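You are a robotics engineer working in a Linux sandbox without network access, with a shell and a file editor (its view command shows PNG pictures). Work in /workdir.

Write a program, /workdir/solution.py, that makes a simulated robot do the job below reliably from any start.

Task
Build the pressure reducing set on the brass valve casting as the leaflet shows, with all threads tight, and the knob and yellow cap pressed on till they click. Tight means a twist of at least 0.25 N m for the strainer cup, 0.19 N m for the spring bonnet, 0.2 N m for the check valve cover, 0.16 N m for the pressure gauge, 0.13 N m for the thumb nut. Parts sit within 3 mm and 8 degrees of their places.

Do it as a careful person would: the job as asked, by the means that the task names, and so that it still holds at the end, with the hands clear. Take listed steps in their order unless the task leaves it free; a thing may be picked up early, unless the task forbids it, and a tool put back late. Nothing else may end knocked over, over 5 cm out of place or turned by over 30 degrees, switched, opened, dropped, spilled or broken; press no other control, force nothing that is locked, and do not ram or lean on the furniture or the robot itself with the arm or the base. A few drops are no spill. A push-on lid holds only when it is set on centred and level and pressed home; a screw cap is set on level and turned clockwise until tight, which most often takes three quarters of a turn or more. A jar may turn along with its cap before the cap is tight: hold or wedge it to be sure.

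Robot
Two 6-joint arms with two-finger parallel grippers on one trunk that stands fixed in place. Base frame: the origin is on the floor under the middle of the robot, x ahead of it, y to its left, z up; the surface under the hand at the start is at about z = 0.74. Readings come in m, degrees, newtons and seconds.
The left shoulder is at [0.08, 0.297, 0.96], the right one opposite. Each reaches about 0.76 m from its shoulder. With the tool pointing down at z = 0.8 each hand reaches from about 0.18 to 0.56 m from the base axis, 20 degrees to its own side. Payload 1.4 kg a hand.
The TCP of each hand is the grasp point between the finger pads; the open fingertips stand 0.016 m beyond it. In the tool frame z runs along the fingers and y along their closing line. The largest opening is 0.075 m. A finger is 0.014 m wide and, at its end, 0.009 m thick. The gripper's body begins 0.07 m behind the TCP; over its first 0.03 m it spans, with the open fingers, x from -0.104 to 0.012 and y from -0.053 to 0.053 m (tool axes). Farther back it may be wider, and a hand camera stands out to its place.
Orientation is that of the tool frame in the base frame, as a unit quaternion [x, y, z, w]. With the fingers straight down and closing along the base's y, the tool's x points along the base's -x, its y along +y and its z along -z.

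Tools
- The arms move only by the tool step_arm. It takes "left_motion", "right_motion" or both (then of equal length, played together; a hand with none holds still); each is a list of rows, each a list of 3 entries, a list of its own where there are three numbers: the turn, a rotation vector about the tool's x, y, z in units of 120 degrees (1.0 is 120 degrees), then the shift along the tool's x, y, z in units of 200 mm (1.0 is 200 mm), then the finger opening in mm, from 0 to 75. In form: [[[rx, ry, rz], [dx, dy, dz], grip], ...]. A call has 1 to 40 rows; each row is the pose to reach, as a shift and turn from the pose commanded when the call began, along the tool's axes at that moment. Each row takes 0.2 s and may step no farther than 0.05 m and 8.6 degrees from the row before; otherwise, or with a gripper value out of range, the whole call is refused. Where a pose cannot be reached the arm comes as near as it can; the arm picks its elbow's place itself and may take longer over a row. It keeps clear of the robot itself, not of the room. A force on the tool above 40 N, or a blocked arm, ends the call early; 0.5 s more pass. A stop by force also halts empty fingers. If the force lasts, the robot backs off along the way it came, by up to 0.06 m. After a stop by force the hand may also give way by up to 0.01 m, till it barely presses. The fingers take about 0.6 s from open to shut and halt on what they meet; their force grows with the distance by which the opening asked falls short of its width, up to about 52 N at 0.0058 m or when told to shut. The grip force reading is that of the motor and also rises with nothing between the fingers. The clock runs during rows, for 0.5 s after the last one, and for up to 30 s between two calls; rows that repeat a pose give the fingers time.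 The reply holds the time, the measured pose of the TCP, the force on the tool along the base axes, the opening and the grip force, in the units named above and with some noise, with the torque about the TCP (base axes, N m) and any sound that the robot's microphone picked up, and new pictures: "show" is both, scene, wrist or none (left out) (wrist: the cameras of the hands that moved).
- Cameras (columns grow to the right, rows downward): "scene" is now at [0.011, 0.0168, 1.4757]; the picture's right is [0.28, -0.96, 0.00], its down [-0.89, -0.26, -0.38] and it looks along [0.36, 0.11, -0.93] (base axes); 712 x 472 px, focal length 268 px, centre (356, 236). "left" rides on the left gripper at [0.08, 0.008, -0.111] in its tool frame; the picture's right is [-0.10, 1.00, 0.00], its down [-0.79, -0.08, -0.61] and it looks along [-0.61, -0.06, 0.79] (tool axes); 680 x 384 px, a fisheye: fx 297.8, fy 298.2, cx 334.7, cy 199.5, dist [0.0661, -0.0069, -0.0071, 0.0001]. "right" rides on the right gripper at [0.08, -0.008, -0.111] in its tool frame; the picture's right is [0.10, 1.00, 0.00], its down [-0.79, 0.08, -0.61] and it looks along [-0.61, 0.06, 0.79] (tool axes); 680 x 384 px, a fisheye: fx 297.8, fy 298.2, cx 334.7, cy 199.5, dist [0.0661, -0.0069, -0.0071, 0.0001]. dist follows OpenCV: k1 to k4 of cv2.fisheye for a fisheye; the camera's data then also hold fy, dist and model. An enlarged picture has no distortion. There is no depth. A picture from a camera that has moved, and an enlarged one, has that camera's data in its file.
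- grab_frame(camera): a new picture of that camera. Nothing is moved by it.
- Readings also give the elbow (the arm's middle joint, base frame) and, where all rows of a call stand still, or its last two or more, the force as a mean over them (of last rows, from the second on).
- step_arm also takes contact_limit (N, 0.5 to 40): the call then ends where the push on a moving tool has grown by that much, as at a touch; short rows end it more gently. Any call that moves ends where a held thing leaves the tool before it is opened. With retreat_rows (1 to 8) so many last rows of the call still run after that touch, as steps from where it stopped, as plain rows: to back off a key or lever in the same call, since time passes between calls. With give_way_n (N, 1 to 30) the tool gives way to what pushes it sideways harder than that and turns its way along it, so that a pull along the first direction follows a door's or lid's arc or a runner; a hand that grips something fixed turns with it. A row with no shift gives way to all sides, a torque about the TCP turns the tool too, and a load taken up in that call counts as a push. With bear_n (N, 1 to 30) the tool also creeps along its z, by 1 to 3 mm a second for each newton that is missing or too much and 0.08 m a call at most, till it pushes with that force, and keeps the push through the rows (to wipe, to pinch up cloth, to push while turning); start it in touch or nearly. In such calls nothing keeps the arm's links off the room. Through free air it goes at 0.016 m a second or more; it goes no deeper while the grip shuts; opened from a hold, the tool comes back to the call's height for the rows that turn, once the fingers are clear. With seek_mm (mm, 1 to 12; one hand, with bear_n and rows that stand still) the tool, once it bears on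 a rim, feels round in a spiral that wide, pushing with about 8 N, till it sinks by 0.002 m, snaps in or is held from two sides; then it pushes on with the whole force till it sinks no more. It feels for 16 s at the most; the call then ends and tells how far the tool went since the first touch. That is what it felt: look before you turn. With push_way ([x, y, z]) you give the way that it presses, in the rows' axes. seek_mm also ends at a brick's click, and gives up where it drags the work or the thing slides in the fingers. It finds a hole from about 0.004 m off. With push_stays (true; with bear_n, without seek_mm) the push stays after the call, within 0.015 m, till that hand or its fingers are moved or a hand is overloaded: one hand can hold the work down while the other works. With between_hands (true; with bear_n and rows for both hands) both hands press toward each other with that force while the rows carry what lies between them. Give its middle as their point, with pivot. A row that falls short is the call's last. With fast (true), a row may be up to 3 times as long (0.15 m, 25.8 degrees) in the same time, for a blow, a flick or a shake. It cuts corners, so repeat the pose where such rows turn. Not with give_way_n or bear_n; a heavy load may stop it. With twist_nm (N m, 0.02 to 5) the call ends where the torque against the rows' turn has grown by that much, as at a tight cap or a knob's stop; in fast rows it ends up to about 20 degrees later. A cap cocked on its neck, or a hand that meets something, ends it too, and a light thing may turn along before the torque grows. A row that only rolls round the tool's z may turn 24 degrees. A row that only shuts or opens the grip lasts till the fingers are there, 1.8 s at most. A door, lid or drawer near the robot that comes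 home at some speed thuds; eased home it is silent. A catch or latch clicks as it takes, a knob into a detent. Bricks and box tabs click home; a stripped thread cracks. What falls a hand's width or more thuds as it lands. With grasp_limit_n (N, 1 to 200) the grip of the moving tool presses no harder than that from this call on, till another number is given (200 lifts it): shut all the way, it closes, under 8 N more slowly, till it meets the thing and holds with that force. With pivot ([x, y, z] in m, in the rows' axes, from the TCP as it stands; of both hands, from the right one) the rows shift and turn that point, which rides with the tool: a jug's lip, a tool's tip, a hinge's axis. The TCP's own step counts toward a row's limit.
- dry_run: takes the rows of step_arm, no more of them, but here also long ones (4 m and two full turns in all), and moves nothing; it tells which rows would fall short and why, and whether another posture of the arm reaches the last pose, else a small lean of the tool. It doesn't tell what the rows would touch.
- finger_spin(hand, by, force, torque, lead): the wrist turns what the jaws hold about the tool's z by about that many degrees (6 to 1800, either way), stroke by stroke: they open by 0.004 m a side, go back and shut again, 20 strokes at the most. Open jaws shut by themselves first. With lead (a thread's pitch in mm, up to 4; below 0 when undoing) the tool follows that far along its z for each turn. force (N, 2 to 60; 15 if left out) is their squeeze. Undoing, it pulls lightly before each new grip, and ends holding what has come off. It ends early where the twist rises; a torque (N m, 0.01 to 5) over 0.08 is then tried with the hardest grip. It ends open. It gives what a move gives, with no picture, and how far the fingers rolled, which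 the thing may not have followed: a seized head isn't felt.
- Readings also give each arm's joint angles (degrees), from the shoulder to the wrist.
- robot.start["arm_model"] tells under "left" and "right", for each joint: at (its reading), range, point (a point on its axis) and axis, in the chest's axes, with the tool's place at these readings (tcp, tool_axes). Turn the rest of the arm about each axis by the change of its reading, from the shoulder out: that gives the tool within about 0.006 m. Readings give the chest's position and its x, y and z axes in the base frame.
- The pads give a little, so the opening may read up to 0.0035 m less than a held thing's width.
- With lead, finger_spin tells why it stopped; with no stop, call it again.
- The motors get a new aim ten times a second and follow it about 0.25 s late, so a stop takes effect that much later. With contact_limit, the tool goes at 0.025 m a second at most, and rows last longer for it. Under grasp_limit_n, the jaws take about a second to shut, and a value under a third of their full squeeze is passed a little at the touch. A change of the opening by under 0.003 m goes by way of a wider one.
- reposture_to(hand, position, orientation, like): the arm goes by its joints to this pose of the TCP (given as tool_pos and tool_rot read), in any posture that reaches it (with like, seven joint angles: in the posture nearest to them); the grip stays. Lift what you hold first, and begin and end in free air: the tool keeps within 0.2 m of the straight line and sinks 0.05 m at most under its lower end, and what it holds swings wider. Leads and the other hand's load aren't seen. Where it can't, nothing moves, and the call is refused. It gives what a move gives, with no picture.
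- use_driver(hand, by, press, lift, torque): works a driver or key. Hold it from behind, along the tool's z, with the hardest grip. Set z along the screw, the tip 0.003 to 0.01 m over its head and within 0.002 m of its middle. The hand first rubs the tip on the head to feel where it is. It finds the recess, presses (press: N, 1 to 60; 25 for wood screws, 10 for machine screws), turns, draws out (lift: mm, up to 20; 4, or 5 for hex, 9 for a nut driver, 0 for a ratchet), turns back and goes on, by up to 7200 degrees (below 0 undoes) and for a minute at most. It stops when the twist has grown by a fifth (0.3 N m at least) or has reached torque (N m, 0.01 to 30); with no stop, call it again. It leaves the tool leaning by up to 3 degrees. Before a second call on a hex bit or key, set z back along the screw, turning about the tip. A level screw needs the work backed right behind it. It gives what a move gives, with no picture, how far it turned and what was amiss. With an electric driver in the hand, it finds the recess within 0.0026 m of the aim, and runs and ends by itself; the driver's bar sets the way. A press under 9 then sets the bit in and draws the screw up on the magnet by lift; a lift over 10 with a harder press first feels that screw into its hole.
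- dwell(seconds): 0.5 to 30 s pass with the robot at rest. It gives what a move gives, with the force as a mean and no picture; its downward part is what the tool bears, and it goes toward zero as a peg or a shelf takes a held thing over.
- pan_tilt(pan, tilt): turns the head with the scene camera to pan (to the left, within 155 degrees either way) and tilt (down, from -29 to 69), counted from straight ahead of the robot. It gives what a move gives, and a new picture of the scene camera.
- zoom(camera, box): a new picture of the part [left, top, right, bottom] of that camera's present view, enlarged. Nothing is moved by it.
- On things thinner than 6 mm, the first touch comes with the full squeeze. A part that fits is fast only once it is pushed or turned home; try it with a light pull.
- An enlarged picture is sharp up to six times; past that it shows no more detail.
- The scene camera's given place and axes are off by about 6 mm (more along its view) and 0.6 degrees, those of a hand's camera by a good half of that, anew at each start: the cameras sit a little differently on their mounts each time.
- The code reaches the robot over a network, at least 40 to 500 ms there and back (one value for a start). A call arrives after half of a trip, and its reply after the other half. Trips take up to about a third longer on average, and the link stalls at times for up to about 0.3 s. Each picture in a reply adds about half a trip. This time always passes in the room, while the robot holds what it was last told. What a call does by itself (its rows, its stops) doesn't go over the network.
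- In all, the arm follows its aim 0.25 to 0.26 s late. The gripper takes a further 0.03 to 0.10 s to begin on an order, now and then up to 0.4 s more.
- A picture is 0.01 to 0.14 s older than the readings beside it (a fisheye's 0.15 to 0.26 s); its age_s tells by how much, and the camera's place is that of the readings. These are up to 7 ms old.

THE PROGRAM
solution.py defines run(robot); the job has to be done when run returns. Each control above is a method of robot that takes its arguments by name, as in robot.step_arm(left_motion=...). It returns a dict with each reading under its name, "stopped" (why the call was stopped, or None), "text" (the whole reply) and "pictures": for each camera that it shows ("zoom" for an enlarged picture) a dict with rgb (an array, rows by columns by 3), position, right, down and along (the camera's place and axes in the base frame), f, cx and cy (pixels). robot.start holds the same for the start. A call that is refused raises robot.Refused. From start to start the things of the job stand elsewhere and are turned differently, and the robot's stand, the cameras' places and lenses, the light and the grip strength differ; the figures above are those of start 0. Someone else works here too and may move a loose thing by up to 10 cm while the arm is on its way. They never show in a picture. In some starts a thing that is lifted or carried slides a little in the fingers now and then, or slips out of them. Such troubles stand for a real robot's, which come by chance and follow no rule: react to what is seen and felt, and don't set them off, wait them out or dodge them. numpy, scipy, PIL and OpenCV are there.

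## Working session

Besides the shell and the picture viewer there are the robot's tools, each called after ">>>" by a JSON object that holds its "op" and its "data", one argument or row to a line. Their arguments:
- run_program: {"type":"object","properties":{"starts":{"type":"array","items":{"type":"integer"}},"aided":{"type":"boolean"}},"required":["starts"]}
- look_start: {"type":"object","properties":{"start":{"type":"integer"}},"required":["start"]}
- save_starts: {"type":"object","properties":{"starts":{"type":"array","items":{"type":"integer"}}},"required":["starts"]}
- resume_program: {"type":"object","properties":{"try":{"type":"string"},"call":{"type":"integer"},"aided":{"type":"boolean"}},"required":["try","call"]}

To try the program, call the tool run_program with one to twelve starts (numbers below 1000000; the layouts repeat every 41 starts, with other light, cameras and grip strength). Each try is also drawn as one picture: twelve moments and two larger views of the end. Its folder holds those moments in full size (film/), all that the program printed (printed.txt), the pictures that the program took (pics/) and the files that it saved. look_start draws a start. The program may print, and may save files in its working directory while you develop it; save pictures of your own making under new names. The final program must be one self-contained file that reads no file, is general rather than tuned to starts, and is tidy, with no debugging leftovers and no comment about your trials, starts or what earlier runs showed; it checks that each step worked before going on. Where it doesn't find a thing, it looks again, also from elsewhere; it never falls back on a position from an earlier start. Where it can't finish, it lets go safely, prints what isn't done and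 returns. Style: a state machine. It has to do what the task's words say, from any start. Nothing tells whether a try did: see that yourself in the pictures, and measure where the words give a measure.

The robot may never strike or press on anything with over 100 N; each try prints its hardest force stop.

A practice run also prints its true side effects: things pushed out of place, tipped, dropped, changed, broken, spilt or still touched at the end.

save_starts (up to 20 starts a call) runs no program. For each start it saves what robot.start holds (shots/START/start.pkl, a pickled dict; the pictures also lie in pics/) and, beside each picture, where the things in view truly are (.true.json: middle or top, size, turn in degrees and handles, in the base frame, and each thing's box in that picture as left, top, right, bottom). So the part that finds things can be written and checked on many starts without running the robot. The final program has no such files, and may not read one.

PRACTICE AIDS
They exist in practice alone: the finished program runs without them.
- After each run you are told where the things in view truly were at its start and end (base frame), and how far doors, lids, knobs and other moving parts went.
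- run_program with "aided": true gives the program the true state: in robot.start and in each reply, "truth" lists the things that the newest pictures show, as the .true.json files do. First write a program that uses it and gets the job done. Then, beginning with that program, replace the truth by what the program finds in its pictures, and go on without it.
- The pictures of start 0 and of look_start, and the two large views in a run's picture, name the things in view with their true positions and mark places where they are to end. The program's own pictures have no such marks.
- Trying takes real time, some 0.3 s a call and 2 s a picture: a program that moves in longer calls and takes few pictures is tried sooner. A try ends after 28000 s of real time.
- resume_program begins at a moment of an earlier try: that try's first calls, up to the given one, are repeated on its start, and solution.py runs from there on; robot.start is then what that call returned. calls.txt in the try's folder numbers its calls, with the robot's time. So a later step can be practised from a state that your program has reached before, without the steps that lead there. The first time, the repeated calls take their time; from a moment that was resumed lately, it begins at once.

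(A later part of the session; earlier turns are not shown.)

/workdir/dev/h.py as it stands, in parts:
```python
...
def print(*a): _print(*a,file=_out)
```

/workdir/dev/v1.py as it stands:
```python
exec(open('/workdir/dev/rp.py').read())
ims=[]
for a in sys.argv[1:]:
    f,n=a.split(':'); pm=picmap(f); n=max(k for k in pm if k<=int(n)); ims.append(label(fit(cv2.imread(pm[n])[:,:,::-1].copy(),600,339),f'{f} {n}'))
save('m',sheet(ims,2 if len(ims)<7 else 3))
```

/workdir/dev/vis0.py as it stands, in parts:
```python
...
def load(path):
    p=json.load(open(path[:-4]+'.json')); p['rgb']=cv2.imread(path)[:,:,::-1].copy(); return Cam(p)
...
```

View /workdir/tmp/m.png

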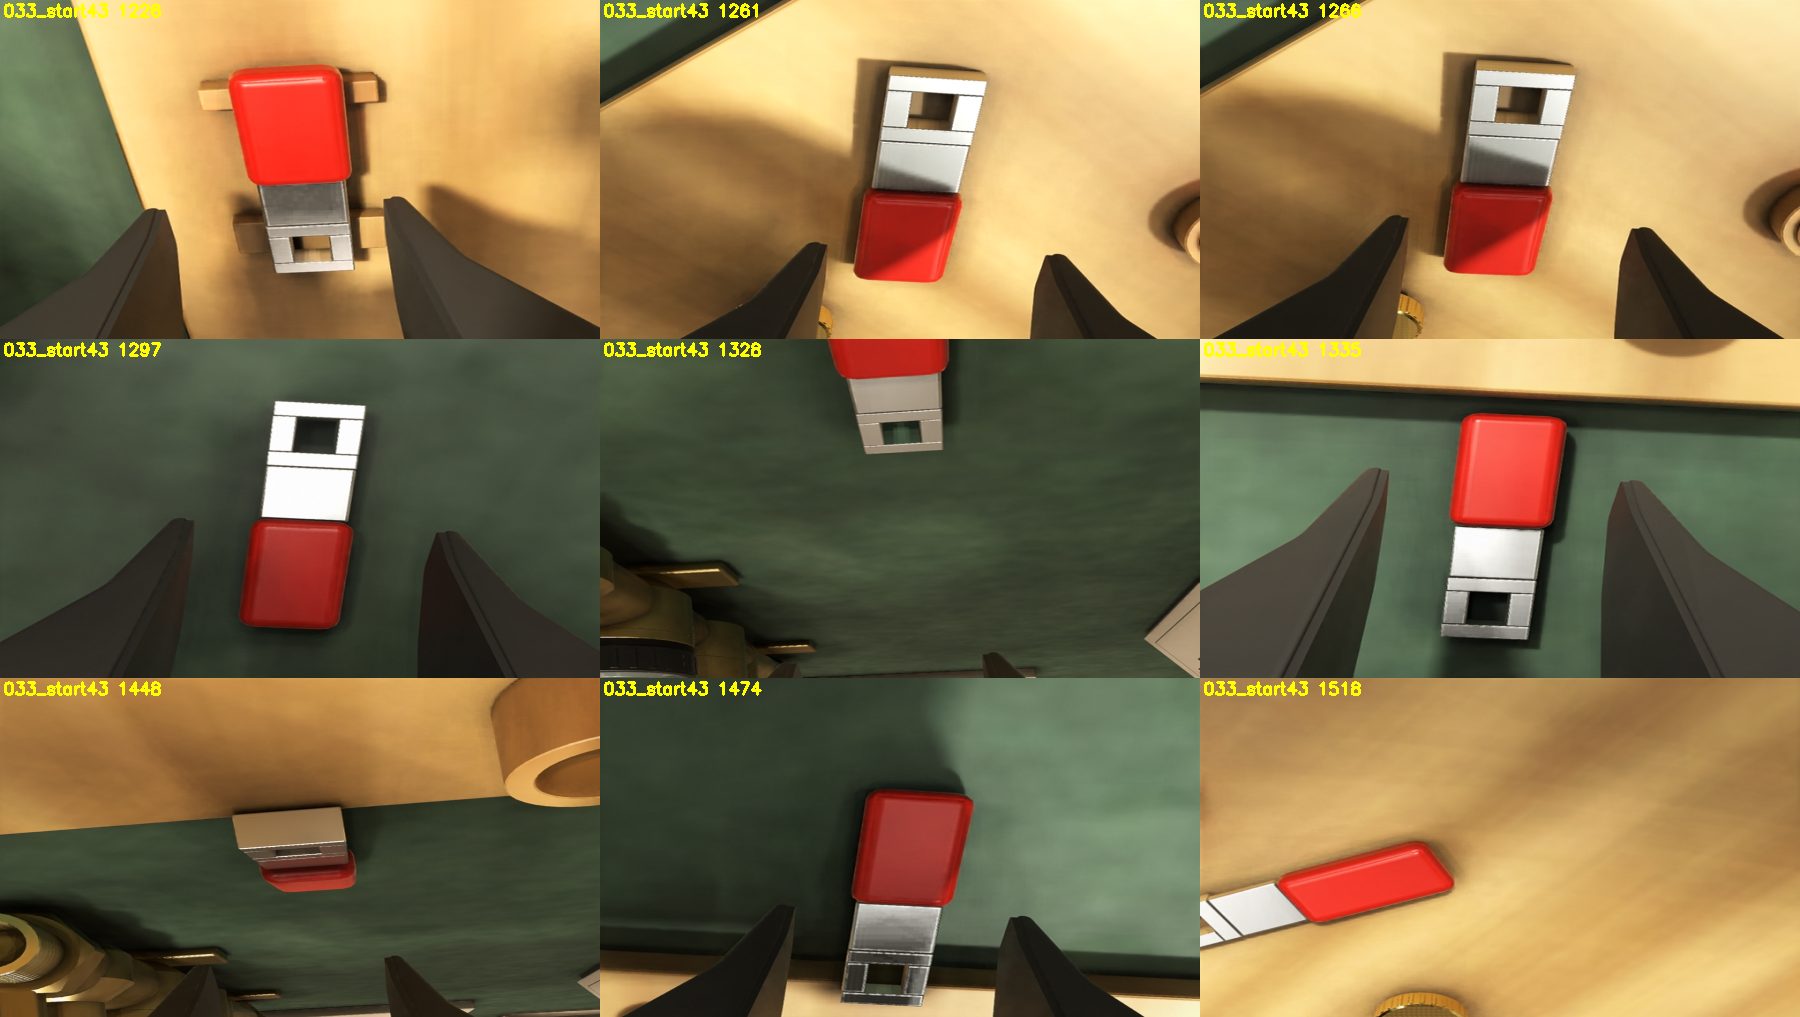

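```bash
cd /workdir && grep -n "look . stop lever" runs/0{27,28,29,30,31,32,33}_start*/OUT.txt 2>/dev/null | grep -v "tilt [0-9] " | grep -v 033_start43 | cut -c1-200 | head -30; grep -n "def either_end" -B1 -A22 src/i_find.py; grep -l "lever slipped" runs/*/OUT.txt; python3 - <<'E'
import json
print([o for o in json.load(open('/workdir/shots/2/pics/000_scene.true.json'))['things'] if o['name']=='stop lever'])
E
```

```text
runs/027_start8/OUT.txt:314:  look l stop lever mat 1 c0.13 s0.15 s0.16 [] moved None tilt None 0 n 1829
runs/028_start17/OUT.txt:225:  look r stop lever mat 1 c0.64 s0.76 [0.75] moved [ 0.31  0.4  -0.02] tilt 179 2 n 1273
runs/028_start17/OUT.txt:227:  look r stop lever mat 1 c0.51 s0.47 [0.58] moved [ 0.07 -0.01 -0.04] tilt 179 2 n 1279
runs/028_start17/OUT.txt:232:  look l stop lever mat 1 c0.12 s0.03 s0.22 s0.00 [0.71] moved [-1.53  1.31 -0.08] tilt 91 90 n 1314
runs/028_start17/OUT.txt:237:  look r stop lever mat 0 c0.70 s1.02 [0.8] moved [-2.69 -0.51 -0.06] tilt 179 180 n 1354
runs/028_start17/OUT.txt:239:  look r stop lever mat 0 c0.76 s0.86 [0.86] moved [-0.14  1.16  0.17] tilt 180 180 n 1361
runs/028_start18/OUT.txt:238:  look l stop lever mat 1 c0.11 s0.47 [0.68] moved [-0.25 10.48  0.05] tilt 178 0 n 1611
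runs/028_start18/OUT.txt:256:  look l stop lever mat 0 c0.28 s0.84 [0.66] moved [ 0.26 -9.32 -0.06] tilt 178 0 n 1656
runs/031_start17/OUT.txt:235:  look r stop lever mat 1 c0.43 s0.64 [0.76] moved [-3.11  1.17 -0.02] tilt 179 2 n 1412
runs/031_start17/OUT.txt:237:  look r stop lever mat 1 c1.01 s0.99 [0.74] moved [ 0.6   0.31 -0.03] tilt 179 2 n 1418
runs/031_start17/OUT.txt:242:  look l stop lever mat 1 c0.23 s0.01 [0.75] moved [ 0.12 -3.59 -0.12] tilt 91 90 n 1454
runs/031_start17/OUT.txt:247:  look r stop lever mat 1 c0.68 s0.98 [0.82] moved [-1.63 -2.39 -0.04] tilt 179 180 n 1497
runs/031_start17/OUT.txt:249:  look l stop lever mat 1 c1.05 s1.07 [0.86] moved [ 0.19 -1.42 -0.  ] tilt 180 180 n 1505
runs/031_start17/OUT.txt:254:  look r stop lever mat 0 c0.00 s0.56 [0.58] moved [-23.33  34.66 -17.56] tilt 179 20 n 1537
runs/031_start17/OUT.txt:256:  look r stop lever mat 1 c0.79 s0.81 [0.68] moved [-0.99  0.42  0.04] tilt 179 20 n 1542
runs/031_start17/OUT.txt:270:  look r stop lever mat 1 c0.75 s0.80 [0.64] moved [-0.16 -0.36  0.03] tilt 179 20 n 1620
runs/031_start17/OUT.txt:284:  look r stop lever mat 1 c0.71 s0.77 [0.66] moved [-0.38 -0.23  0.07] tilt 178 20 n 1698
runs/031_start17/OUT.txt:298:  look r stop lever mat 1 c0.78 s0.80 [0.67] moved [-0.35 -0.03  0.04] tilt 179 20 n 1776
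runs/031_start17/OUT.txt:312:  look r stop lever mat 1 c0.69 s0.80 [0.67] moved [-0.23 -0.25  0.04] tilt 179 20 n 1854
runs/031_start17/OUT.txt:326:  look r stop lever mat 1 c0.83 s0.82 [0.64] moved [0.61 0.7  0.  ] tilt 179 20 n 1932
runs/032_start32/OUT.txt:253:  look l stop lever mat 0 c0.61 [0.77, 0.77] moved [-0.11 -2.93 -7.06] tilt 178 None n 1468
runs/032_start32/OUT.txt:255:  look l stop lever mat 1 c0.84 s0.79 [0.75, 0.73] moved [ 0.08 -1.32 -0.02] tilt 178 None n 1473
runs/032_start32/OUT.txt:260:  look r stop lever mat 1 c0.71 s0.97 [0.74, 0.83] moved [-1.37  5.28 -0.07] tilt 180 None n 1503
runs/032_start32/OUT.txt:265:  look l stop lever mat 1 c0.17 s0.04 [0.69, 0.83] moved [-2.01 -4.6  -0.08] tilt 90 None n 1533
runs/032_start32/OUT.txt:267:  look r stop lever mat 1 c0.11 s0.00 [0.86, 0.82] moved [ 0.93  3.63 -0.04] tilt 91 None n 1540
294-
295:    def either_end(self, kind, seen):
296-        """A sighting, and the part turned over if that fits nearly as well; each with its trust."""
297-        yield seen, 1.0
298-        if not kind.either_way and seen.score > 0:
299-            other = self.climb(kind.shape, seen.solid.R @ rot([np.pi, 0, 0]), self.view.project(seen.solid.middle))
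300-            if other.score > 0.8 * seen.score:
301-                yield other, 1 + 0.06 * other.solid.axis[2]
302-
303-    def proposals(self, kind, tried):
304-        """The places not yet tried that hold most of a part's colours."""
305-        shares = np.bincount(kind.colours, minlength=len(PALETTE)) / len(kind.colours)
306-        size = int(1.5 * ball_of(kind.shape)[1] / MM * self.per_mm / 2) | 1
307-        vote, layers = 0, self.layers[::2, ::2]
308-        for k in np.flatnonzero(shares > 0.1):
309-            layer = np.clip(layers[..., k] / np.float32(self.SCALE) + 0.9, 0, 1.5) * layers[..., MAT]
310-            vote = vote + np.minimum(cv2.blur(layer, (size, size)), 1.5 * shares[k])
311-        sharp = cv2.blur((layers[..., len(PALETTE):].max(-1) > self.SCALE / 2).astype(np.float32), (size, size))
312-        vote = blur(vote * np.minimum(sharp / 0.1, 1), 1 + size / 8)
313-        peaks = (vote > 0.06) & (vote >= cv2.dilate(vote, np.ones((size, size), np.uint8)))
314-        for pixel in np.argwhere(peaks)[np.argsort(-vote[peaks])][:, ::-1] * 2.0:
315-            if all(norm(pixel - other) > size / 2 for other in tried):
316-                tried.append(pixel)
317-                yield pixel
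[{'name': 'stop lever', 'centre': [0.25, 0.124, 0.766], 'size': [0.065, 0.017, 0.012], 'yaw': -90.0, 'tilt': 0, 'foot_top_z': [0.76, 0.772], 'box': [248, 270, 281, 284]}]
```

```bash
cd /workdir && sed -n 150,361p src/i_find.py
```

```text
    SCALE = 40

    def __init__(self, view, board):
        self.view, self.board = view, board
        self.per_mm = view.f[0] / (view.p[2] - BOARD_Z) * MM
        corner, following = view.on_plane([[0, 0], [0, 1]], TABLE_Z)
        self.ground = plane_grid(corner, view.size[::-1], following[0] - corner[0], TABLE_Z)
        nearer = (view.p[2] - BOARD_Z) / (view.p[2] - TABLE_Z)
        raised = in_strips(lambda ground: board.outside(view.p + (ground - view.p) * nearer), self.ground)
        beyond = np.minimum(in_strips(board.outside, self.ground), raised)
        seen = shrink(np.pad(view.rgb[2:-2, 2:-2, 0] > 0, 2), 5)
        self.layers = np.zeros((*seen.shape, len(PALETTE) + DIRECTIONS), np.int8)
        self.weigh_colours(seen & (raised < -2 * MM), beyond)
        self.weigh_edges((np.abs(raised) < 1.5 * MM) | (np.abs(beyond) < 1.5 * MM))
        self.blank(~seen | (in_strips(board.in_work_area, self.ground) == 0))

    def weigh_colours(self, on_board, beyond):
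        hue = hues(self.view.rgb)
        wood = hue - grain(hue, on_board, round(10 * self.per_mm))
        for first in range(0, len(hue), 64):
            rows = slice(first, first + 64)
            odds = [likelihood((wood if material == WOOD else hue)[rows], material) for material in PALETTE]
            odds[WOOD] = odds[MAT] * (beyond[rows] > -4 * MM) + odds[WOOD] * (beyond[rows] < 4 * MM)
            rest = odds[WOOD] + 0.1 * sum(odds[2:]) + 0.2
            odds[BRASS] = odds[BRASS] + 0.3 * odds[WHITE] + 0.6 * odds[WOOD] * on_board[rows]
            for k, own in enumerate(odds):
                self.layers[rows, :, k] = np.clip(np.log((own + 0.1) / rest), -1.5, 1.5) * self.SCALE
            self.layers[rows, :, WOOD] = np.where(odds[WOOD] > 0.5 * rest, 1, -1)
        self.layers[..., MAT] = 1

    def weigh_edges(self, board_rim):
        image = blur(np.sqrt(90 * self.view.rgb), 0.5)
        image = np.dstack([cv2.Sobel(image, -1, *order, scale=1 / 8) for order in ((1, 0), (0, 1))])

        def slopes(strip):
            return np.stack([norm(strip[..., 3:] * np.float32(np.cos(a)) - strip[..., :3] * np.float32(np.sin(a)))
                             for a in np.arange(DIRECTIONS) * np.pi / DIRECTIONS])

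        steepest = in_strips(lambda strip: slopes(strip).max(0), image) + 1e-3
        usual = steepest ** 3 * (blur(steepest, 1.8) + 0.07)
        for first in range(0, len(image), 64):
            rows = slice(first, first + 64)
            weights = np.clip(slopes(image[rows]) ** 4 / usual[rows] - 0.6, -0.5, np.where(board_rim[rows], 0.25, 1))
            self.layers[rows, :, len(PALETTE):] = np.moveaxis(weights, 0, -1) * self.SCALE

    def blank(self, mask):
        self.layers[mask] = 0

    def claim(self, solid):
        """Takes a solid's outline out of the evidence."""
        mask = np.zeros(self.layers.shape[:2], np.uint8)
        for piece in solid.pieces():
            if isinstance(piece.shape, Hull):
                rays = unit(piece.at(piece.shape.corners) - self.view.p)
                rays[:, 2] = np.minimum(rays[:, 2], -0.1)
                outline = cv2.convexHull(np.rint(self.view.project(self.view.p + rays)).astype(np.int32))
                cv2.fillConvexPoly(mask, outline, 1)
            else:
                spots = np.rint(self.view.project(piece.skin(1.5 * MM)[0])).astype(int)
                spots = spots[self.view.shows(spots)]
                mask[spots[:, 1], spots[:, 0]] = 1
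        self.blank(grow(mask, 2 * round(2 * self.per_mm) + 1))

    def marks(self, solid):
        """The pixel, layer and worth of each point at which a solid is tested."""
        points, colours, tangents, worth = seen_from(solid, self.view.p)
        pixels = self.view.project(points)
        along = self.view.project(points[len(colours):] + 1e-4 * tangents) - pixels[len(colours):]
        direction = np.rint(azimuth(along.T) / np.pi * DIRECTIONS).astype(int) % DIRECTIONS
        return np.rint(pixels).astype(int), np.r_[colours, len(PALETTE) + direction], worth

    def values(self, pixels, layers):
        pixels = np.clip(pixels, 0, self.view.size - 1)
        return self.layers[pixels[..., 1], pixels[..., 0], layers]

    def judge(self, solid):
        pixels, layers, worth = self.marks(solid)
        return Sighting(solid, self.values(pixels, layers) / self.SCALE, self.values(pixels, MAT), worth,
                        layers >= len(PALETTE))

    def slide(self, solid, reach, step):
        """The best score of a solid as it slides over the picture by so many mm, and where its middle then shows."""
        pixels, layers, worth = self.marks(solid)
        offsets = np.arange(-int(reach / step), int(reach / step) + 1) * max(1, round(step * self.per_mm))
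        shifts = np.stack(np.meshgrid(offsets, offsets), -1).reshape(-1, 2)
        strides = np.array([1, self.view.size[0]]) * self.layers.shape[2]
        cells = (shifts @ strides)[:, None] + (np.clip(pixels, 0, self.view.size - 1) @ strides + layers)
        scores = self.layers.take(cells, mode="clip") @ worth / self.SCALE
        return scores.max(), self.view.project(solid.middle) + shifts[scores.argmax()]

    def rested(self, shape, R, pixel):
        """The shape at rest on the bench, with its middle showing at this pixel."""
        middle = ball_of(shape)[0]
        points = (skin_of(shape, 3 * MM)[0] - middle) @ R.T
        low = points[:, 2].min()
        points = points[points[:, 2] < low + BOARD_Z - TABLE_Z]
        heights = TABLE_Z - low + np.linspace(0, BOARD_Z - TABLE_Z, 15)
        middles = self.view.on_plane(pixel, heights[:, None])
        cloud = middles[:, None] + points
        sunk = np.max(np.minimum(BOARD_Z - cloud[..., 2], -self.board.outside(cloud)), 1)
        return Solid(shape, middles[np.argmax(sunk < np.where(heights < heights[-1], 1.5 * MM, 1))] - R @ middle, R)

    def climb(self, shape, R, pixel, free=False):
        """Shifts a shape and turns it, about the vertical or freely, to where it fits best."""
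        score, pixel = self.slide(self.rested(shape, R, pixel), 3, 1)
        turnable = free or not isinstance(shape, Lathe) or abs(R[2, 2]) < 0.99
        step = min(8 * DEG, 5 * MM / ball_of(shape)[1]) if turnable else 0
        while step > 0.8 * MM / ball_of(shape)[1]:
            was = score
            for axis, sign in itertools.product(R.T[:2] if free else [UP], (-1, 1)):
                turned = rot(axis * sign * step) @ R
                other, where = self.slide(self.rested(shape, turned, pixel), 2, 1)
                if other > score:
                    score, pixel, R = other, where, turned
            step *= 0.9 if score > was else 0.5
        score, pixel = self.slide(self.rested(shape, R, pixel), 1, 0.5)
        return self.judge(self.rested(shape, R, pixel))

    def sweep(self, shape, turns, pixel, reach, count):
        """The few best, and well distinct, among these turns of a shape, each with its pixel."""
        trials = [(*self.slide(self.rested(shape, R, pixel), reach, max(1.5, reach / 6)), R) for R in turns]
        axes, kept = np.s_[:, 2:] if isinstance(shape, Lathe) else np.s_[:], []
        for _, where, R in sorted(trials, key=lambda trial: -trial[0]):
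            if len(kept) < count and all(np.abs(R - other)[axes].max() > 0.5 for other, _ in kept):
                kept.append((R, where))
        return kept

    def search(self, kind, pixel, reach):
        """The best fit of a part within so many mm of a pixel; it lies level unless it plainly leans on something."""
        shape = kind.shape
        starts = self.sweep(shape, rests(kind), pixel, reach, 3)
        if kind.round and all(R[2, 2] < 0.99 for R, _ in starts):
            starts += self.sweep(shape, [np.eye(3)], pixel, reach, 1)
        fits = [self.climb(shape, R, where) for R, where in starts]
        level = max(fits, key=lambda seen: seen.score + abs(seen.score) * 0.04 * (seen.solid.axis[2] > 0.99))
        if not kind.round:
            return level
        pixel, poor = self.view.project(level.solid.middle), level.quality < 0.3 and level.colour > 0.3
        propped = poor or abs(self.board.outside(level.solid.middle)) < kind.diameter / 2 + 8 * MM
        starts = [(level.solid.R, pixel)] + self.sweep(shape, tipped(np.radians([20, 40]) if propped else []), pixel,
                                                       reach if poor else 6, 1 + poor)
        leaning = max((self.climb(shape, R, where, True) for R, where in starts), key=lambda seen: seen.score)
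        plain = leaning.score - level.score > abs(level.score) * (0.06 if propped else 0.25)
        return leaning if plain and angle_between(leaning.solid.axis, level.solid.axis) > 8 * DEG else level

    def either_end(self, kind, seen):
        """A sighting, and the part turned over if that fits nearly as well; each with its trust."""
        yield seen, 1.0
        if not kind.either_way and seen.score > 0:
            other = self.climb(kind.shape, seen.solid.R @ rot([np.pi, 0, 0]), self.view.project(seen.solid.middle))
            if other.score > 0.8 * seen.score:
                yield other, 1 + 0.06 * other.solid.axis[2]

    def proposals(self, kind, tried):
        """The places not yet tried that hold most of a part's colours."""
        shares = np.bincount(kind.colours, minlength=len(PALETTE)) / len(kind.colours)
        size = int(1.5 * ball_of(kind.shape)[1] / MM * self.per_mm / 2) | 1
        vote, layers = 0, self.layers[::2, ::2]
        for k in np.flatnonzero(shares > 0.1):
            layer = np.clip(layers[..., k] / np.float32(self.SCALE) + 0.9, 0, 1.5) * layers[..., MAT]
            vote = vote + np.minimum(cv2.blur(layer, (size, size)), 1.5 * shares[k])
        sharp = cv2.blur((layers[..., len(PALETTE):].max(-1) > self.SCALE / 2).astype(np.float32), (size, size))
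        vote = blur(vote * np.minimum(sharp / 0.1, 1), 1 + size / 8)
        peaks = (vote > 0.06) & (vote >= cv2.dilate(vote, np.ones((size, size), np.uint8)))
        for pixel in np.argwhere(peaks)[np.argsort(-vote[peaks])][:, ::-1] * 2.0:
            if all(norm(pixel - other) > size / 2 for other in tried):
                tried.append(pixel)
                yield pixel

    def find(self, kinds, least):
        """Finds those of the parts that are in view, the plainest first, and claims them."""
        found, entries, tried = {}, [], {kind: [] for kind in kinds}
        for count, needed in zip((2, 1, 3, 3), np.maximum((0.55, 0.4, 0.3, 0), least)):
            for kind in kinds:
                reach = int(0.5 * ball_of(kind.shape)[1] / MM) + 2
                for pixel in itertools.islice(self.proposals(kind, tried[kind]), count * (kind.name not in found)):
                    entries.append((self.search(kind, pixel, reach), kind))
            while entries := [(self.judge(seen.solid), kind) for seen, kind in entries if kind.name not in found]:
                seen, kind = max(entries, key=lambda entry: entry[0].score * max(entry[0].quality - needed, 0) ** 0.5)
                if seen.quality <= needed:
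                    break
                found[kind.name] = seen
                self.claim(seen.solid)
        return found

    def match(self, layer, boxes, degrees):
        """Fits a pattern of boxes to a layer; gives the share met, the pixel and the yaw."""
        vote = cv2.resize(np.sign(layer).astype(np.float32), None, fx=0.25, fy=0.25, interpolation=cv2.INTER_AREA)
        origin = self.view.on_plane([1.5, 1.5], TABLE_Z)
        step = self.view.on_plane([1.5, 5.5], TABLE_Z)[0] - origin[0]
        share, place, yaw = match_pattern(vote, origin, step, boxes, degrees)
        return share, self.view.project(at_height(place, TABLE_Z)), yaw

    def find_leaflet(self):
        boxes = [([0, -0.21], [0.06, 0.21], -1), ([-0.02, -0.21], [0, 0.21], 2),
                 ([0, 0.24], [0.03, 0.27], 2), ([0, -0.27], [0.03, -0.24], 2)]
        share, pixel, yaw = self.match(self.layers[..., WOOD], boxes, np.arange(-18, 19, 1.5))
        return Solid(LEAFLET, self.view.on_plane(pixel, TABLE_Z), rot_z(yaw)) if share > 0.4 else None

    def find_casting(self, shape):
        _, pixel, yaw = self.match(self.layers[..., BRASS], [([-0.16, -0.018], [0.16, 0.018], 1)], range(0, 180, 3))
        fits = [self.follow(self.rested(shape, rot_z(turn), pixel), 24) for turn in (yaw, yaw + np.pi)]
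        return max(fits, key=lambda seen: seen.score)

    def follow(self, solid, reach):
        """The best fit of a solid that may have slid by so many mm and turned a little."""
        return self.climb(solid.shape, solid.R, self.slide(solid, reach, 2)[1])

    def confirm(self, solid, reach=4):
        """The best fit of a solid close to where it is thought to be."""
        _, pixel = self.slide(solid, reach, 1)
        shift = self.view.on_plane(pixel, solid.middle[2]) - solid.middle
```

```bash
cd /workdir && sed -n '/== stop lever/,/== thumb nut/p' runs/032_start32/OUT.txt | cut -c1-150; rm -f tmp/m.png && python3 dev/v1.py 028_start17:1354 028_start17:1361 031_start17:1497 031_start17:1505 032_start32:1468 032_start32:1473 032_start32:1503 031_start17:1412 031_start17:1542
```

```text
== stop lever t 2429
  look l stop lever mat 0 c0.61 [0.77, 0.77] moved [-0.11 -2.93 -7.06] tilt 178 None n 1468
  pick l stop lever c 3.8 lean 0 at [0.35 0.23] w 17/30.4 ok False t 2437
  look l stop lever mat 1 c0.84 s0.79 [0.75, 0.73] moved [ 0.08 -1.32 -0.02] tilt 178 None n 1473
    closed at [0.58 0.04 0.55]
  pick l stop lever c 3.5 lean 168 at [0.35 0.23] w 17/15.8 ok True t 2460
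    held [0.55] d [-0.93 -0.33  0.18] axis [12.32  0.02]
  put [ 0.31 -0.05  0.75] q 2
  look r stop lever mat 1 c0.71 s0.97 [0.74, 0.83] moved [-1.37  5.28 -0.07] tilt 180 None n 1503
    closed at [-0.82  0.28  2.22]
  pick r stop lever c 9.6 lean -150 at [ 0.3  -0.03] w 17/15.5 ok True t 2504
    held [0.73] d [1.01 0.29 0.85] axis [-31.28  -0.01]
  put [ 0.32 -0.15  0.8 ] q 1
  look l stop lever mat 1 c0.17 s0.04 [0.69, 0.83] moved [-2.01 -4.6  -0.08] tilt 90 None n 1533
  pick l stop lever c 7.4 lean 42 at [ 0.33 -0.14] w 17/32.5 ok False t 2534
  look r stop lever mat 1 c0.11 s0.00 [0.86, 0.82] moved [ 0.93  3.63 -0.04] tilt 91 None n 1540
    closed at [ 1.04  0.37 -0.32]
  pick r stop lever c 7.3 lean 42 at [ 0.32 -0.16] w 17/15.4 ok True t 2560
    held [0.7] d [-0.76  0.51  1.18] axis [35.96  0.1 ]
  put [ 0.3  -0.14  0.74] q 0
  look r stop lever mat 1 c0.26 s0.74 [0.82, 0.58] moved [-0.36  2.32 -0.05] tilt 0 None n 1569
    closed at [ 0.15  0.32 -0.22]
  pick r stop lever c 1.4 lean 0 at [ 0.31 -0.16] w 17/15.8 ok True t 2597
  put [ 0.34 -0.35  0.74] q 0
  look r stop lever mat 1 c0.34 s0.77 [0.74, 0.76] moved [-0.5   1.89 -0.04] tilt 1 None n 1591
    closed at [-0.67 -0.23 -0.79]
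  pick r stop lever c 0.8 lean 0 at [ 0.34 -0.32] w 17/15.5 ok True t 2641
    yaw 0 span -225 225 d 406
    held [0.7] d [0.23 0.68 0.5 ] axis [ 1.34 -0.02]
    port mat 1 [0.53] moved [-0.51 -0.47] 0.1
    enter True L[ 0.2  0.1 67.1] S[-0.1  0.4 48.8]  start 49 n 1616
    port mat 1 [0.55] moved [ 0.05 -0.2 ] 0.0
    SEEN dz -2.2 tilt 0 sh 0.87 TRUE None  t 2675 n 1626
== thumb nut t 2675
```

View /workdir/tmp/m.png

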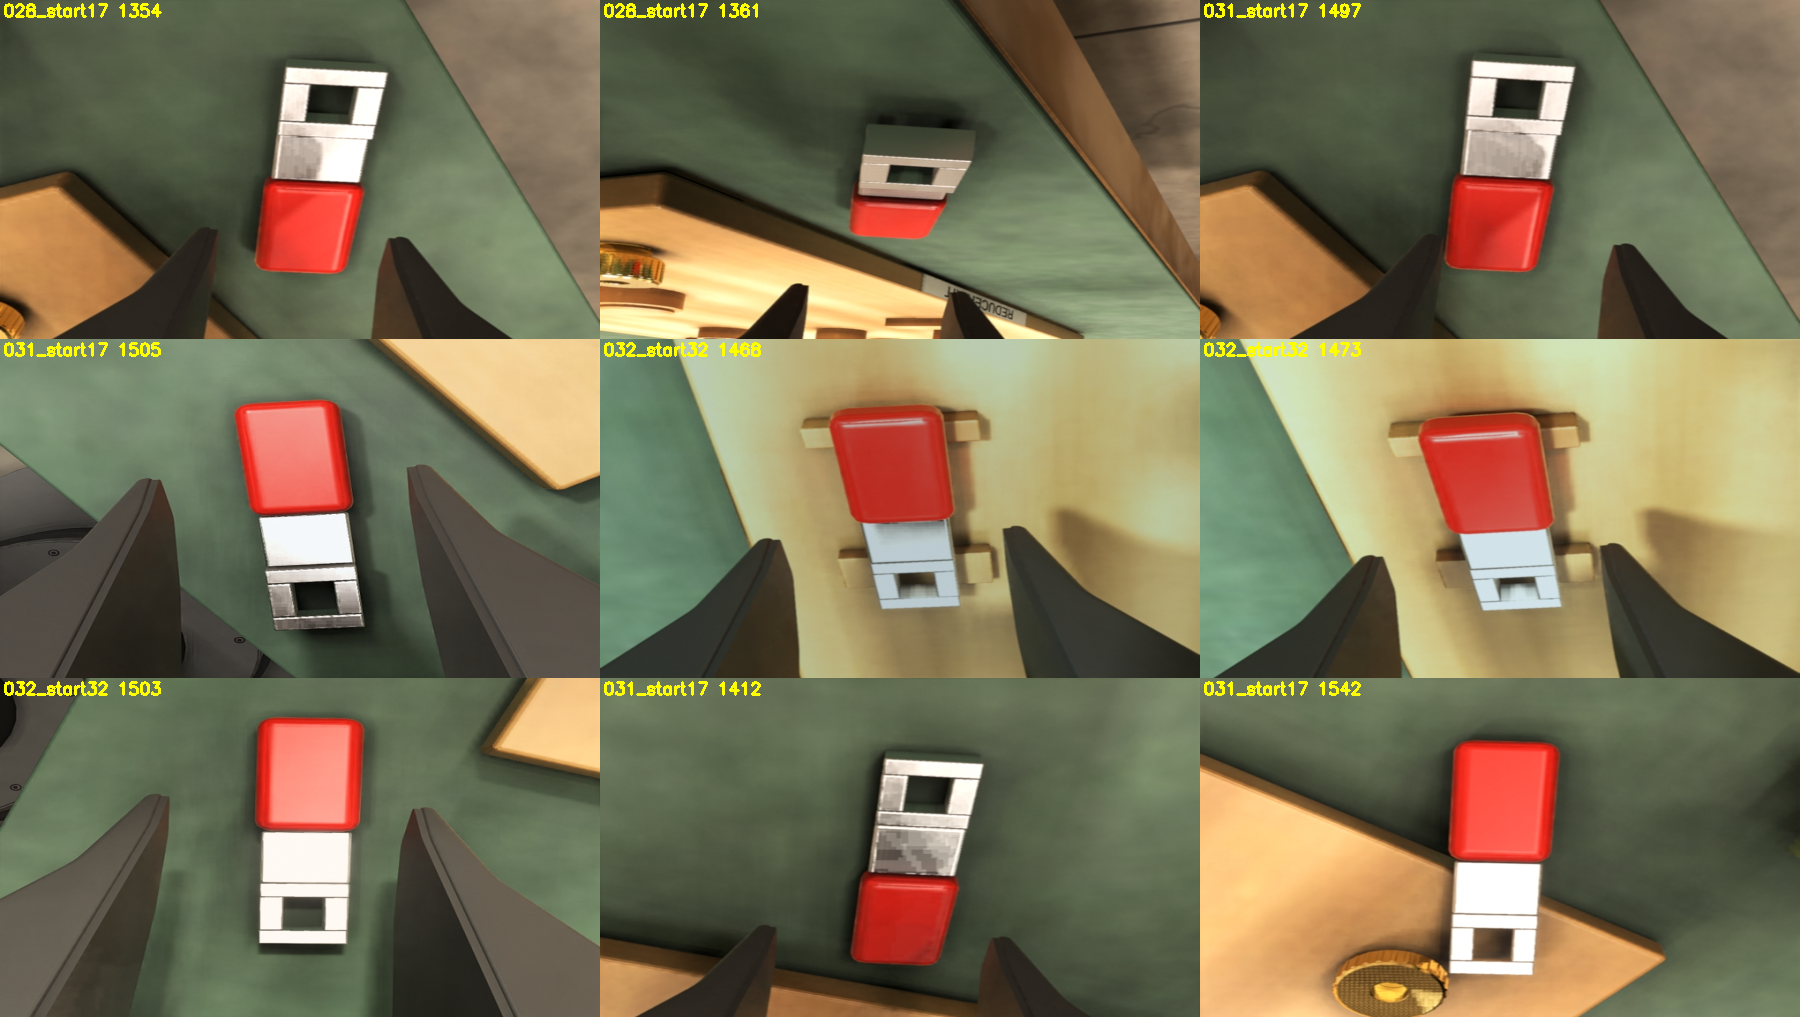

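```bash
cd /workdir && ls runs/032_start32 | head -20; rm -f tmp/m.png && python3 dev/v1.py 032_start32:1569 032_start32:1591 032_start32:1626 032_start33:1520; grep -h -A12 "== stop lever" runs/03[23]_start*/OUT.txt | grep SEEN | cut -c1-60
```

```text
CALLS.pkl
OUT.txt
REC.pkl
calls.txt
film
film.png
pics
printed.txt
solution.py
    SEEN dz -1.3 tilt 1 sh 0.85 TRUE None  t 1870 n 1331
```

View /workdir/tmp/m.png

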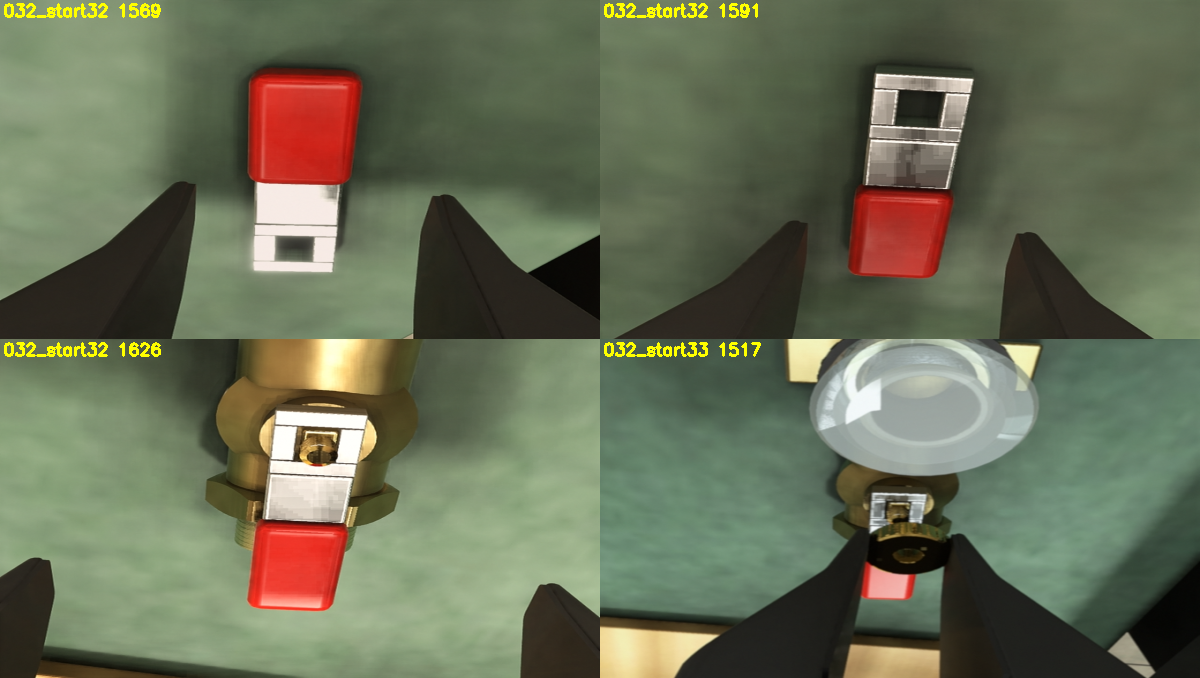

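```bash
cd /workdir && for s in 46 47 49 58 61; do echo "#### $s"; grep -B4 -A7 "^!! fetch the fingers did not get down" runs/033_start$s/OUT.txt | grep -v "^Setback" | cut -c1-170; done
```

```text
#### 46
    port mat 1 [0.59] moved [0.13 0.26] -0.0
    SEEN dz -1.0 tilt 1 sh 0.87 TRUE None  t 838 n 690
== spring plate t 838
  look l spring plate mat 1 c0.36 s0.43 [0.81] moved [0.93 0.7  0.05] tilt 24 None n 695
!! fetch the fingers did not get down to the spring plate t 853 n 704 None
SURVEY t 873 missing [] casting [ 423.99 -165.52] -104 sh 0.55 tilted {'check valve': 90, 'spring plate': 24} mem 334
  look l spring plate mat 1 c0.46 s0.40 [0.81] moved [-0.5   0.1   0.04] tilt 24 None n 732
    closed at [0.46 0.72 0.43]
  pick l spring plate c 10.4 lean -54 at [0.65 0.33] w 12/9.9 ok True t 891
    held [0.85, 0.81, 0.5] d [ 1.27 -0.1  -0.06] axis [-46.63   0.12]
  put [ 0.36 -0.05  0.74] q 0
#### 47
!! fit the pressure gauge slipped out of the fingers t 1828 n 1321 None
SURVEY t 1844 missing [] casting [ 446.11 -189.08] -77 sh 0.51 tilted {'pressure gauge': 180} mem 371
  look r pressure gauge mat 0 c0.40 s0.40 [0.46] moved [-2.19  1.81  0.17] tilt 180 None n 1346
!! fetch the fingers did not get down to the pressure gauge t 1871 n 1356 None
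SURVEY t 1892 missing [] casting [ 446.11 -189.08] -77 sh 0.52 tilted {'pressure gauge': 180} mem 371
  look l pressure gauge mat 1 c0.36 s0.36 [0.47] moved [ 2.29 -2.02  0.25] tilt 180 None n 1383
    closed at [-0.47  0.78  0.84]
  pick l pressure gauge c 7.3 lean 132 at [0.23 0.03] w 41/39.0 ok True t 1916
    held [0.44, 0.39, 0.27, 0.44, 0.43, 0.28, 0.35, 0.16] d [ 0.04 -0.09  0.35] axis [43.41  0.02]
  put [0.3  0.09 0.77] q 2
#### 49
  pick l setting knob c 6.7 lean 132 at [ 0.51 -0.08] w 34/32.8 ok True t 1169
    held [0.8, 0.52, 0.26] d [-1.29 -0.33 -0.03] axis [42.45  0.65]
  put [ 0.34 -0.08  0.76] q 1
  look l setting knob mat 1 c0.73 s0.88 [0.9, 0.63] moved [-3.48 -0.88 -0.19] tilt 90 None n 776
!! fetch the fingers did not get down to the setting knob t 1210 n 786 None
SURVEY t 1233 missing [] casting [ 421.63 -311.33] -110 sh 0.45 tilted {'setting knob': 90} mem 344
  look r setting knob mat 1 c0.67 s0.66 [0.88, 0.65] moved [1.06 0.54 0.01] tilt 90 None n 811
    closed at [0.55 0.18 0.12]
  pick r setting knob c 10.4 lean -66 at [ 0.35 -0.07] w 34/32.9 ok True t 1260
    held [0.85, 0.83, 0.35] d [ 0.86  0.04 -0.  ] axis [-52.38  -0.1 ]
  put [ 0.35 -0.17  0.74] q 0
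#### 58
    port mat 1 [0.52] moved [-0.01 -0.06] 0.0
    SEEN dz 1.3 tilt 0 sh 0.93 TRUE None  t 704 n 508
== coil spring t 704
  look r coil spring mat 1 c0.81 s0.81 [0.73] moved [ 0.61 -0.9  -0.03] tilt 0 None n 514
!! fetch the fingers did not get down to the coil spring t 723 n 524 None
SURVEY t 742 missing [] casting [ 337.97 -143.96] 99 sh 0.56 tilted {} mem 335
  look l coil spring mat 1 c0.88 s0.88 [0.77] moved [ 0.6   0.58 -0.06] tilt 0 None n 549
!! fetch the fingers did not get down to the coil spring t 767 n 559 None
SURVEY t 787 missing [] casting [ 337.97 -143.96] 99 sh 0.56 tilted {} mem 339
  look l coil spring mat 1 c0.78 s0.78 [0.7] moved [-1.65 -0.2   0.03] tilt 0 None n 584
    closed at [-1.29  0.17 -2.2 ]
  pick l coil spring c 1.6 lean 0 at [0.51 0.02] w 26/26.0 ok True t 813
  put [0.42 0.01 0.74] q 0
  look r coil spring mat 1 c0.84 s0.84 [0.76] moved [-0.91  0.6   0.01] tilt 0 None n 611
#### 61
    port mat 1 [0.48] moved [-1.2  -0.62] 0.1
    SEEN dz -0.8 tilt 0 sh 0.81 TRUE None  t 845 n 619
== spring plate t 845
  look l spring plate mat 1 c0.73 s0.73 [0.93] moved [-0.19  0.57 -0.04] tilt 0 None n 625
!! fetch the fingers did not get down to the spring plate t 861 n 634 None
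SURVEY t 885 missing [] casting [ 375.84 -168.43] 47 sh 0.5 tilted {'test point cap': 180} mem 331
  look l spring plate mat 1 c0.88 s0.88 [0.91] moved [0.1  0.66 0.02] tilt 0 None n 663
    closed at [ 0.23 -0.45 -0.55]
  pick l spring plate c 2.1 lean 0 at [0.24 0.38] w 12/10.3 ok True t 908
  put [ 0.34 -0.03  0.74] q 0
  look r spring plate mat 1 c0.76 s0.72 [0.89, 0.53] moved [0.55 0.85 0.01] tilt 0 None n 688
```

```bash
cd /workdir && for s in 52 58; do echo "#### $s"; grep -B6 -A12 "^!! fit there is no room" runs/033_start$s/OUT.txt | grep -v "^Setback" | cut -c1-170; done; echo; grep -B8 -A12 "^!! fit the thumb nut" runs/033_start61/OUT.txt | cut -c1-170;  grep -B6 -A8 "^!! check the slip" runs/033_start43/OUT.txt | cut -c1-170
```

```text
#### 52
    port mat 1 f0.51 [0.21, 0.53, 0.28, 0.24, 0.41, 0.38] moved [ 0.1  -2.71] 6.4
    SEEN dz -0.0 tilt 1 sh 0.78 TRUE None  t 1430 n 1145
== test point cap t 1430
  look r test point cap mat 0 c1.06 s1.06 [0.85, 0.53] moved [-1.54  0.68 -0.01] tilt 0 None n 1152
    closed at [0.02 0.14 1.3 ]
  pick r test point cap c 1.3 lean 0 at [0.28 0.11] w 16/14.5 ok True t 1446
!! fit there is no room to fit the test point cap t 1446 n 1160 None
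  put [ 0.43 -0.36  0.74] q 0
SURVEY t 1474 missing [] casting [ 329.79 -293.4 ] -98 sh 0.48 tilted {} mem 356
  look r test point cap mat 1 c1.19 s1.19 [0.87, 0.52] moved [ 0.5   0.47 -0.  ] tilt 0 None n 1193
    closed at [-0.65 -0.   -1.51]
  pick r test point cap c 0.9 lean 0 at [ 0.43 -0.36] w 16/14.8 ok True t 1492
    yaw -90 span -30 15 d 270
    held [0.8, 0.92, 0.38] d [0.59 0.17 1.03] axis [-1.61  0.05]
    port mat 1 [0.66] moved [ 1.04 -0.81] -0.1
    enter True L[-0.5  0.3 57.1] S[-0.4  0.3 46.5]  start 47 n 1218
    fasten True [ 0.1  0.  42.9] F 10
    port mat 1 [0.58] moved [0.06 0.51] -0.0
#### 58
    closed at [-0.62 -0.12  0.13]
  pick l stop lever c 3.8 lean 0 at [0.35 0.28] w 17/15.4 ok True t 1957
  put [ 0.43 -0.    0.74] q 0
  look r stop lever mat 1 c0.56 s0.62 [0.81, 0.75] moved [-1.66  1.23  0.01] tilt 0 None n 1439
    closed at [-0.39 -0.96  0.11]
  pick r stop lever c 0.9 lean 0 at [0.41 0.02] w 17/15.8 ok True t 1989
!! fit there is no room to fit the stop lever t 1989 n 1447 None
  put [ 0.46 -0.2   0.74] q 0
SURVEY t 2024 missing [] casting [ 338.78 -143.16] 98 sh 0.54 tilted {} mem 339
  look r stop lever mat 1 c0.49 s0.72 [0.77, 0.73] moved [ 0.37 -1.18 -0.05] tilt 2 None n 1490
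    closed at [-1.34  0.16 -0.45]
  pick r stop lever c 0.8 lean 0 at [ 0.46 -0.23] w 17/15.4 ok True t 2046
    yaw 0 span -225 225 d 298
    held [0.71, 0.75, 0.56] d [0.45 0.18 0.26] axis [-1.74 -0.1 ]
    port mat 1 [0.53] moved [ 0.6 -0.3] -0.3
    enter True L[-0.6  0.  66.1] S[-0.2  0.9 49.1]  start 49 n 1519
    port mat 1 [0.54] moved [ 0.12 -0.18] 0.2
    SEEN dz -0.0 tilt 1 sh 0.84 TRUE None  t 2080 n 1529

  look r thumb nut mat 1 c0.78 s0.78 [0.77] moved [ 4.67  4.25 -0.01] tilt 0 None n 1556
    closed at [-1.11  0.37  0.36]
  pick r thumb nut c 0.9 lean 0 at [ 0.34 -0.03] w 19/18.1 ok True t 2172
    yaw -85 span -25 55 d 244
    held [0.79, 0.8, 0.44] d [-0.08  0.02 -0.  ] axis [-0.36  0.04]
    port mat 1 f0.44 [0.43, 0.42, 0.28, 0.28, 0.3, 0.3] moved [0.55 0.39] -0.1
    enter True L[-0.7 -0.4 65.9] S[ 0.2 -0.6 63.8] E[-0.2  0.2 57.9] start 62 n 1589
    fasten False -54 77 80 80 80 80 80 80 80 [-5.2  1.1 59.9] F -1
!! fit the thumb nut slipped out of the fingers t 2297 n 1635 None
Setback in fit: the thumb nut slipped out of the fingers
SURVEY t 2315 missing [] casting [ 378.42 -167.61] 51 sh 0.47 tilted {} mem 372
    yaw -80 span -35 50 d 251
    port mat 1 f0.32 [0.37, 0.36, 0.25, 0.26, 0.3, 0.32] moved [0.53 0.12] -0.5
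    SEEN dz 4.3 tilt 1 sh 0.88 TRUE None  t 2342 n 1664
    RETAKE
    closed at [-0.46  0.3  -0.83]
    fasten True 35 85 85 85 85 85 85 85 85 85 85 85 85 85 85 85 85 27! [ 8 19 23 31 28 30 31 35 38 36 38 49 ]True 2073 [ 17 33 44 ]True 2073 [ 1.4 -0.8 57.3] F 0
    port mat 1 f0.38 [0.37, 0.36, 0.19, 0.26, 0.23, 0.34] moved [-0.35  0.39] -0.1
    SEEN dz 0.1 tilt 1 sh 0.86 TRUE None  t 2564 n 1805
The set is built.
END t 2569 cpu 264
    yaw -45 span -80 15 d 276
    held [0.89, 0.88, 0.31] d [-0.63 -0.04 -0.  ] axis [1.4  0.02]
    port mat 1 [0.52] moved [-0.4  -0.07] 0.1
    enter True L[-0.2  0.3 71.4] S[-0.2 -0.  61.1]  start 58 n 442
    port mat 1 [0.5] moved [-0.27  0.23] -0.1
    SEEN dz 3.8 tilt 12 sh 0.40 TRUE None  t 557 n 452
!! check the slip ring is not seen to be in its place t 557 n 452 None
Setback in check: the slip ring is not seen to be in its place
SURVEY t 573 missing [] casting [ 334.89 -309.59] -91 sh 0.54 tilted {} mem 364
    yaw -40 span -85 15 d 275
    port mat 1 [0.54] moved [ 1.31 -0.33] 0.1
    SEEN dz 4.5 tilt 12 sh 0.53 TRUE None  t 586 n 482
    RETAKE
    closed at [-0.46  0.01 -0.89]
    yaw -50 span -65 10 d 276
```

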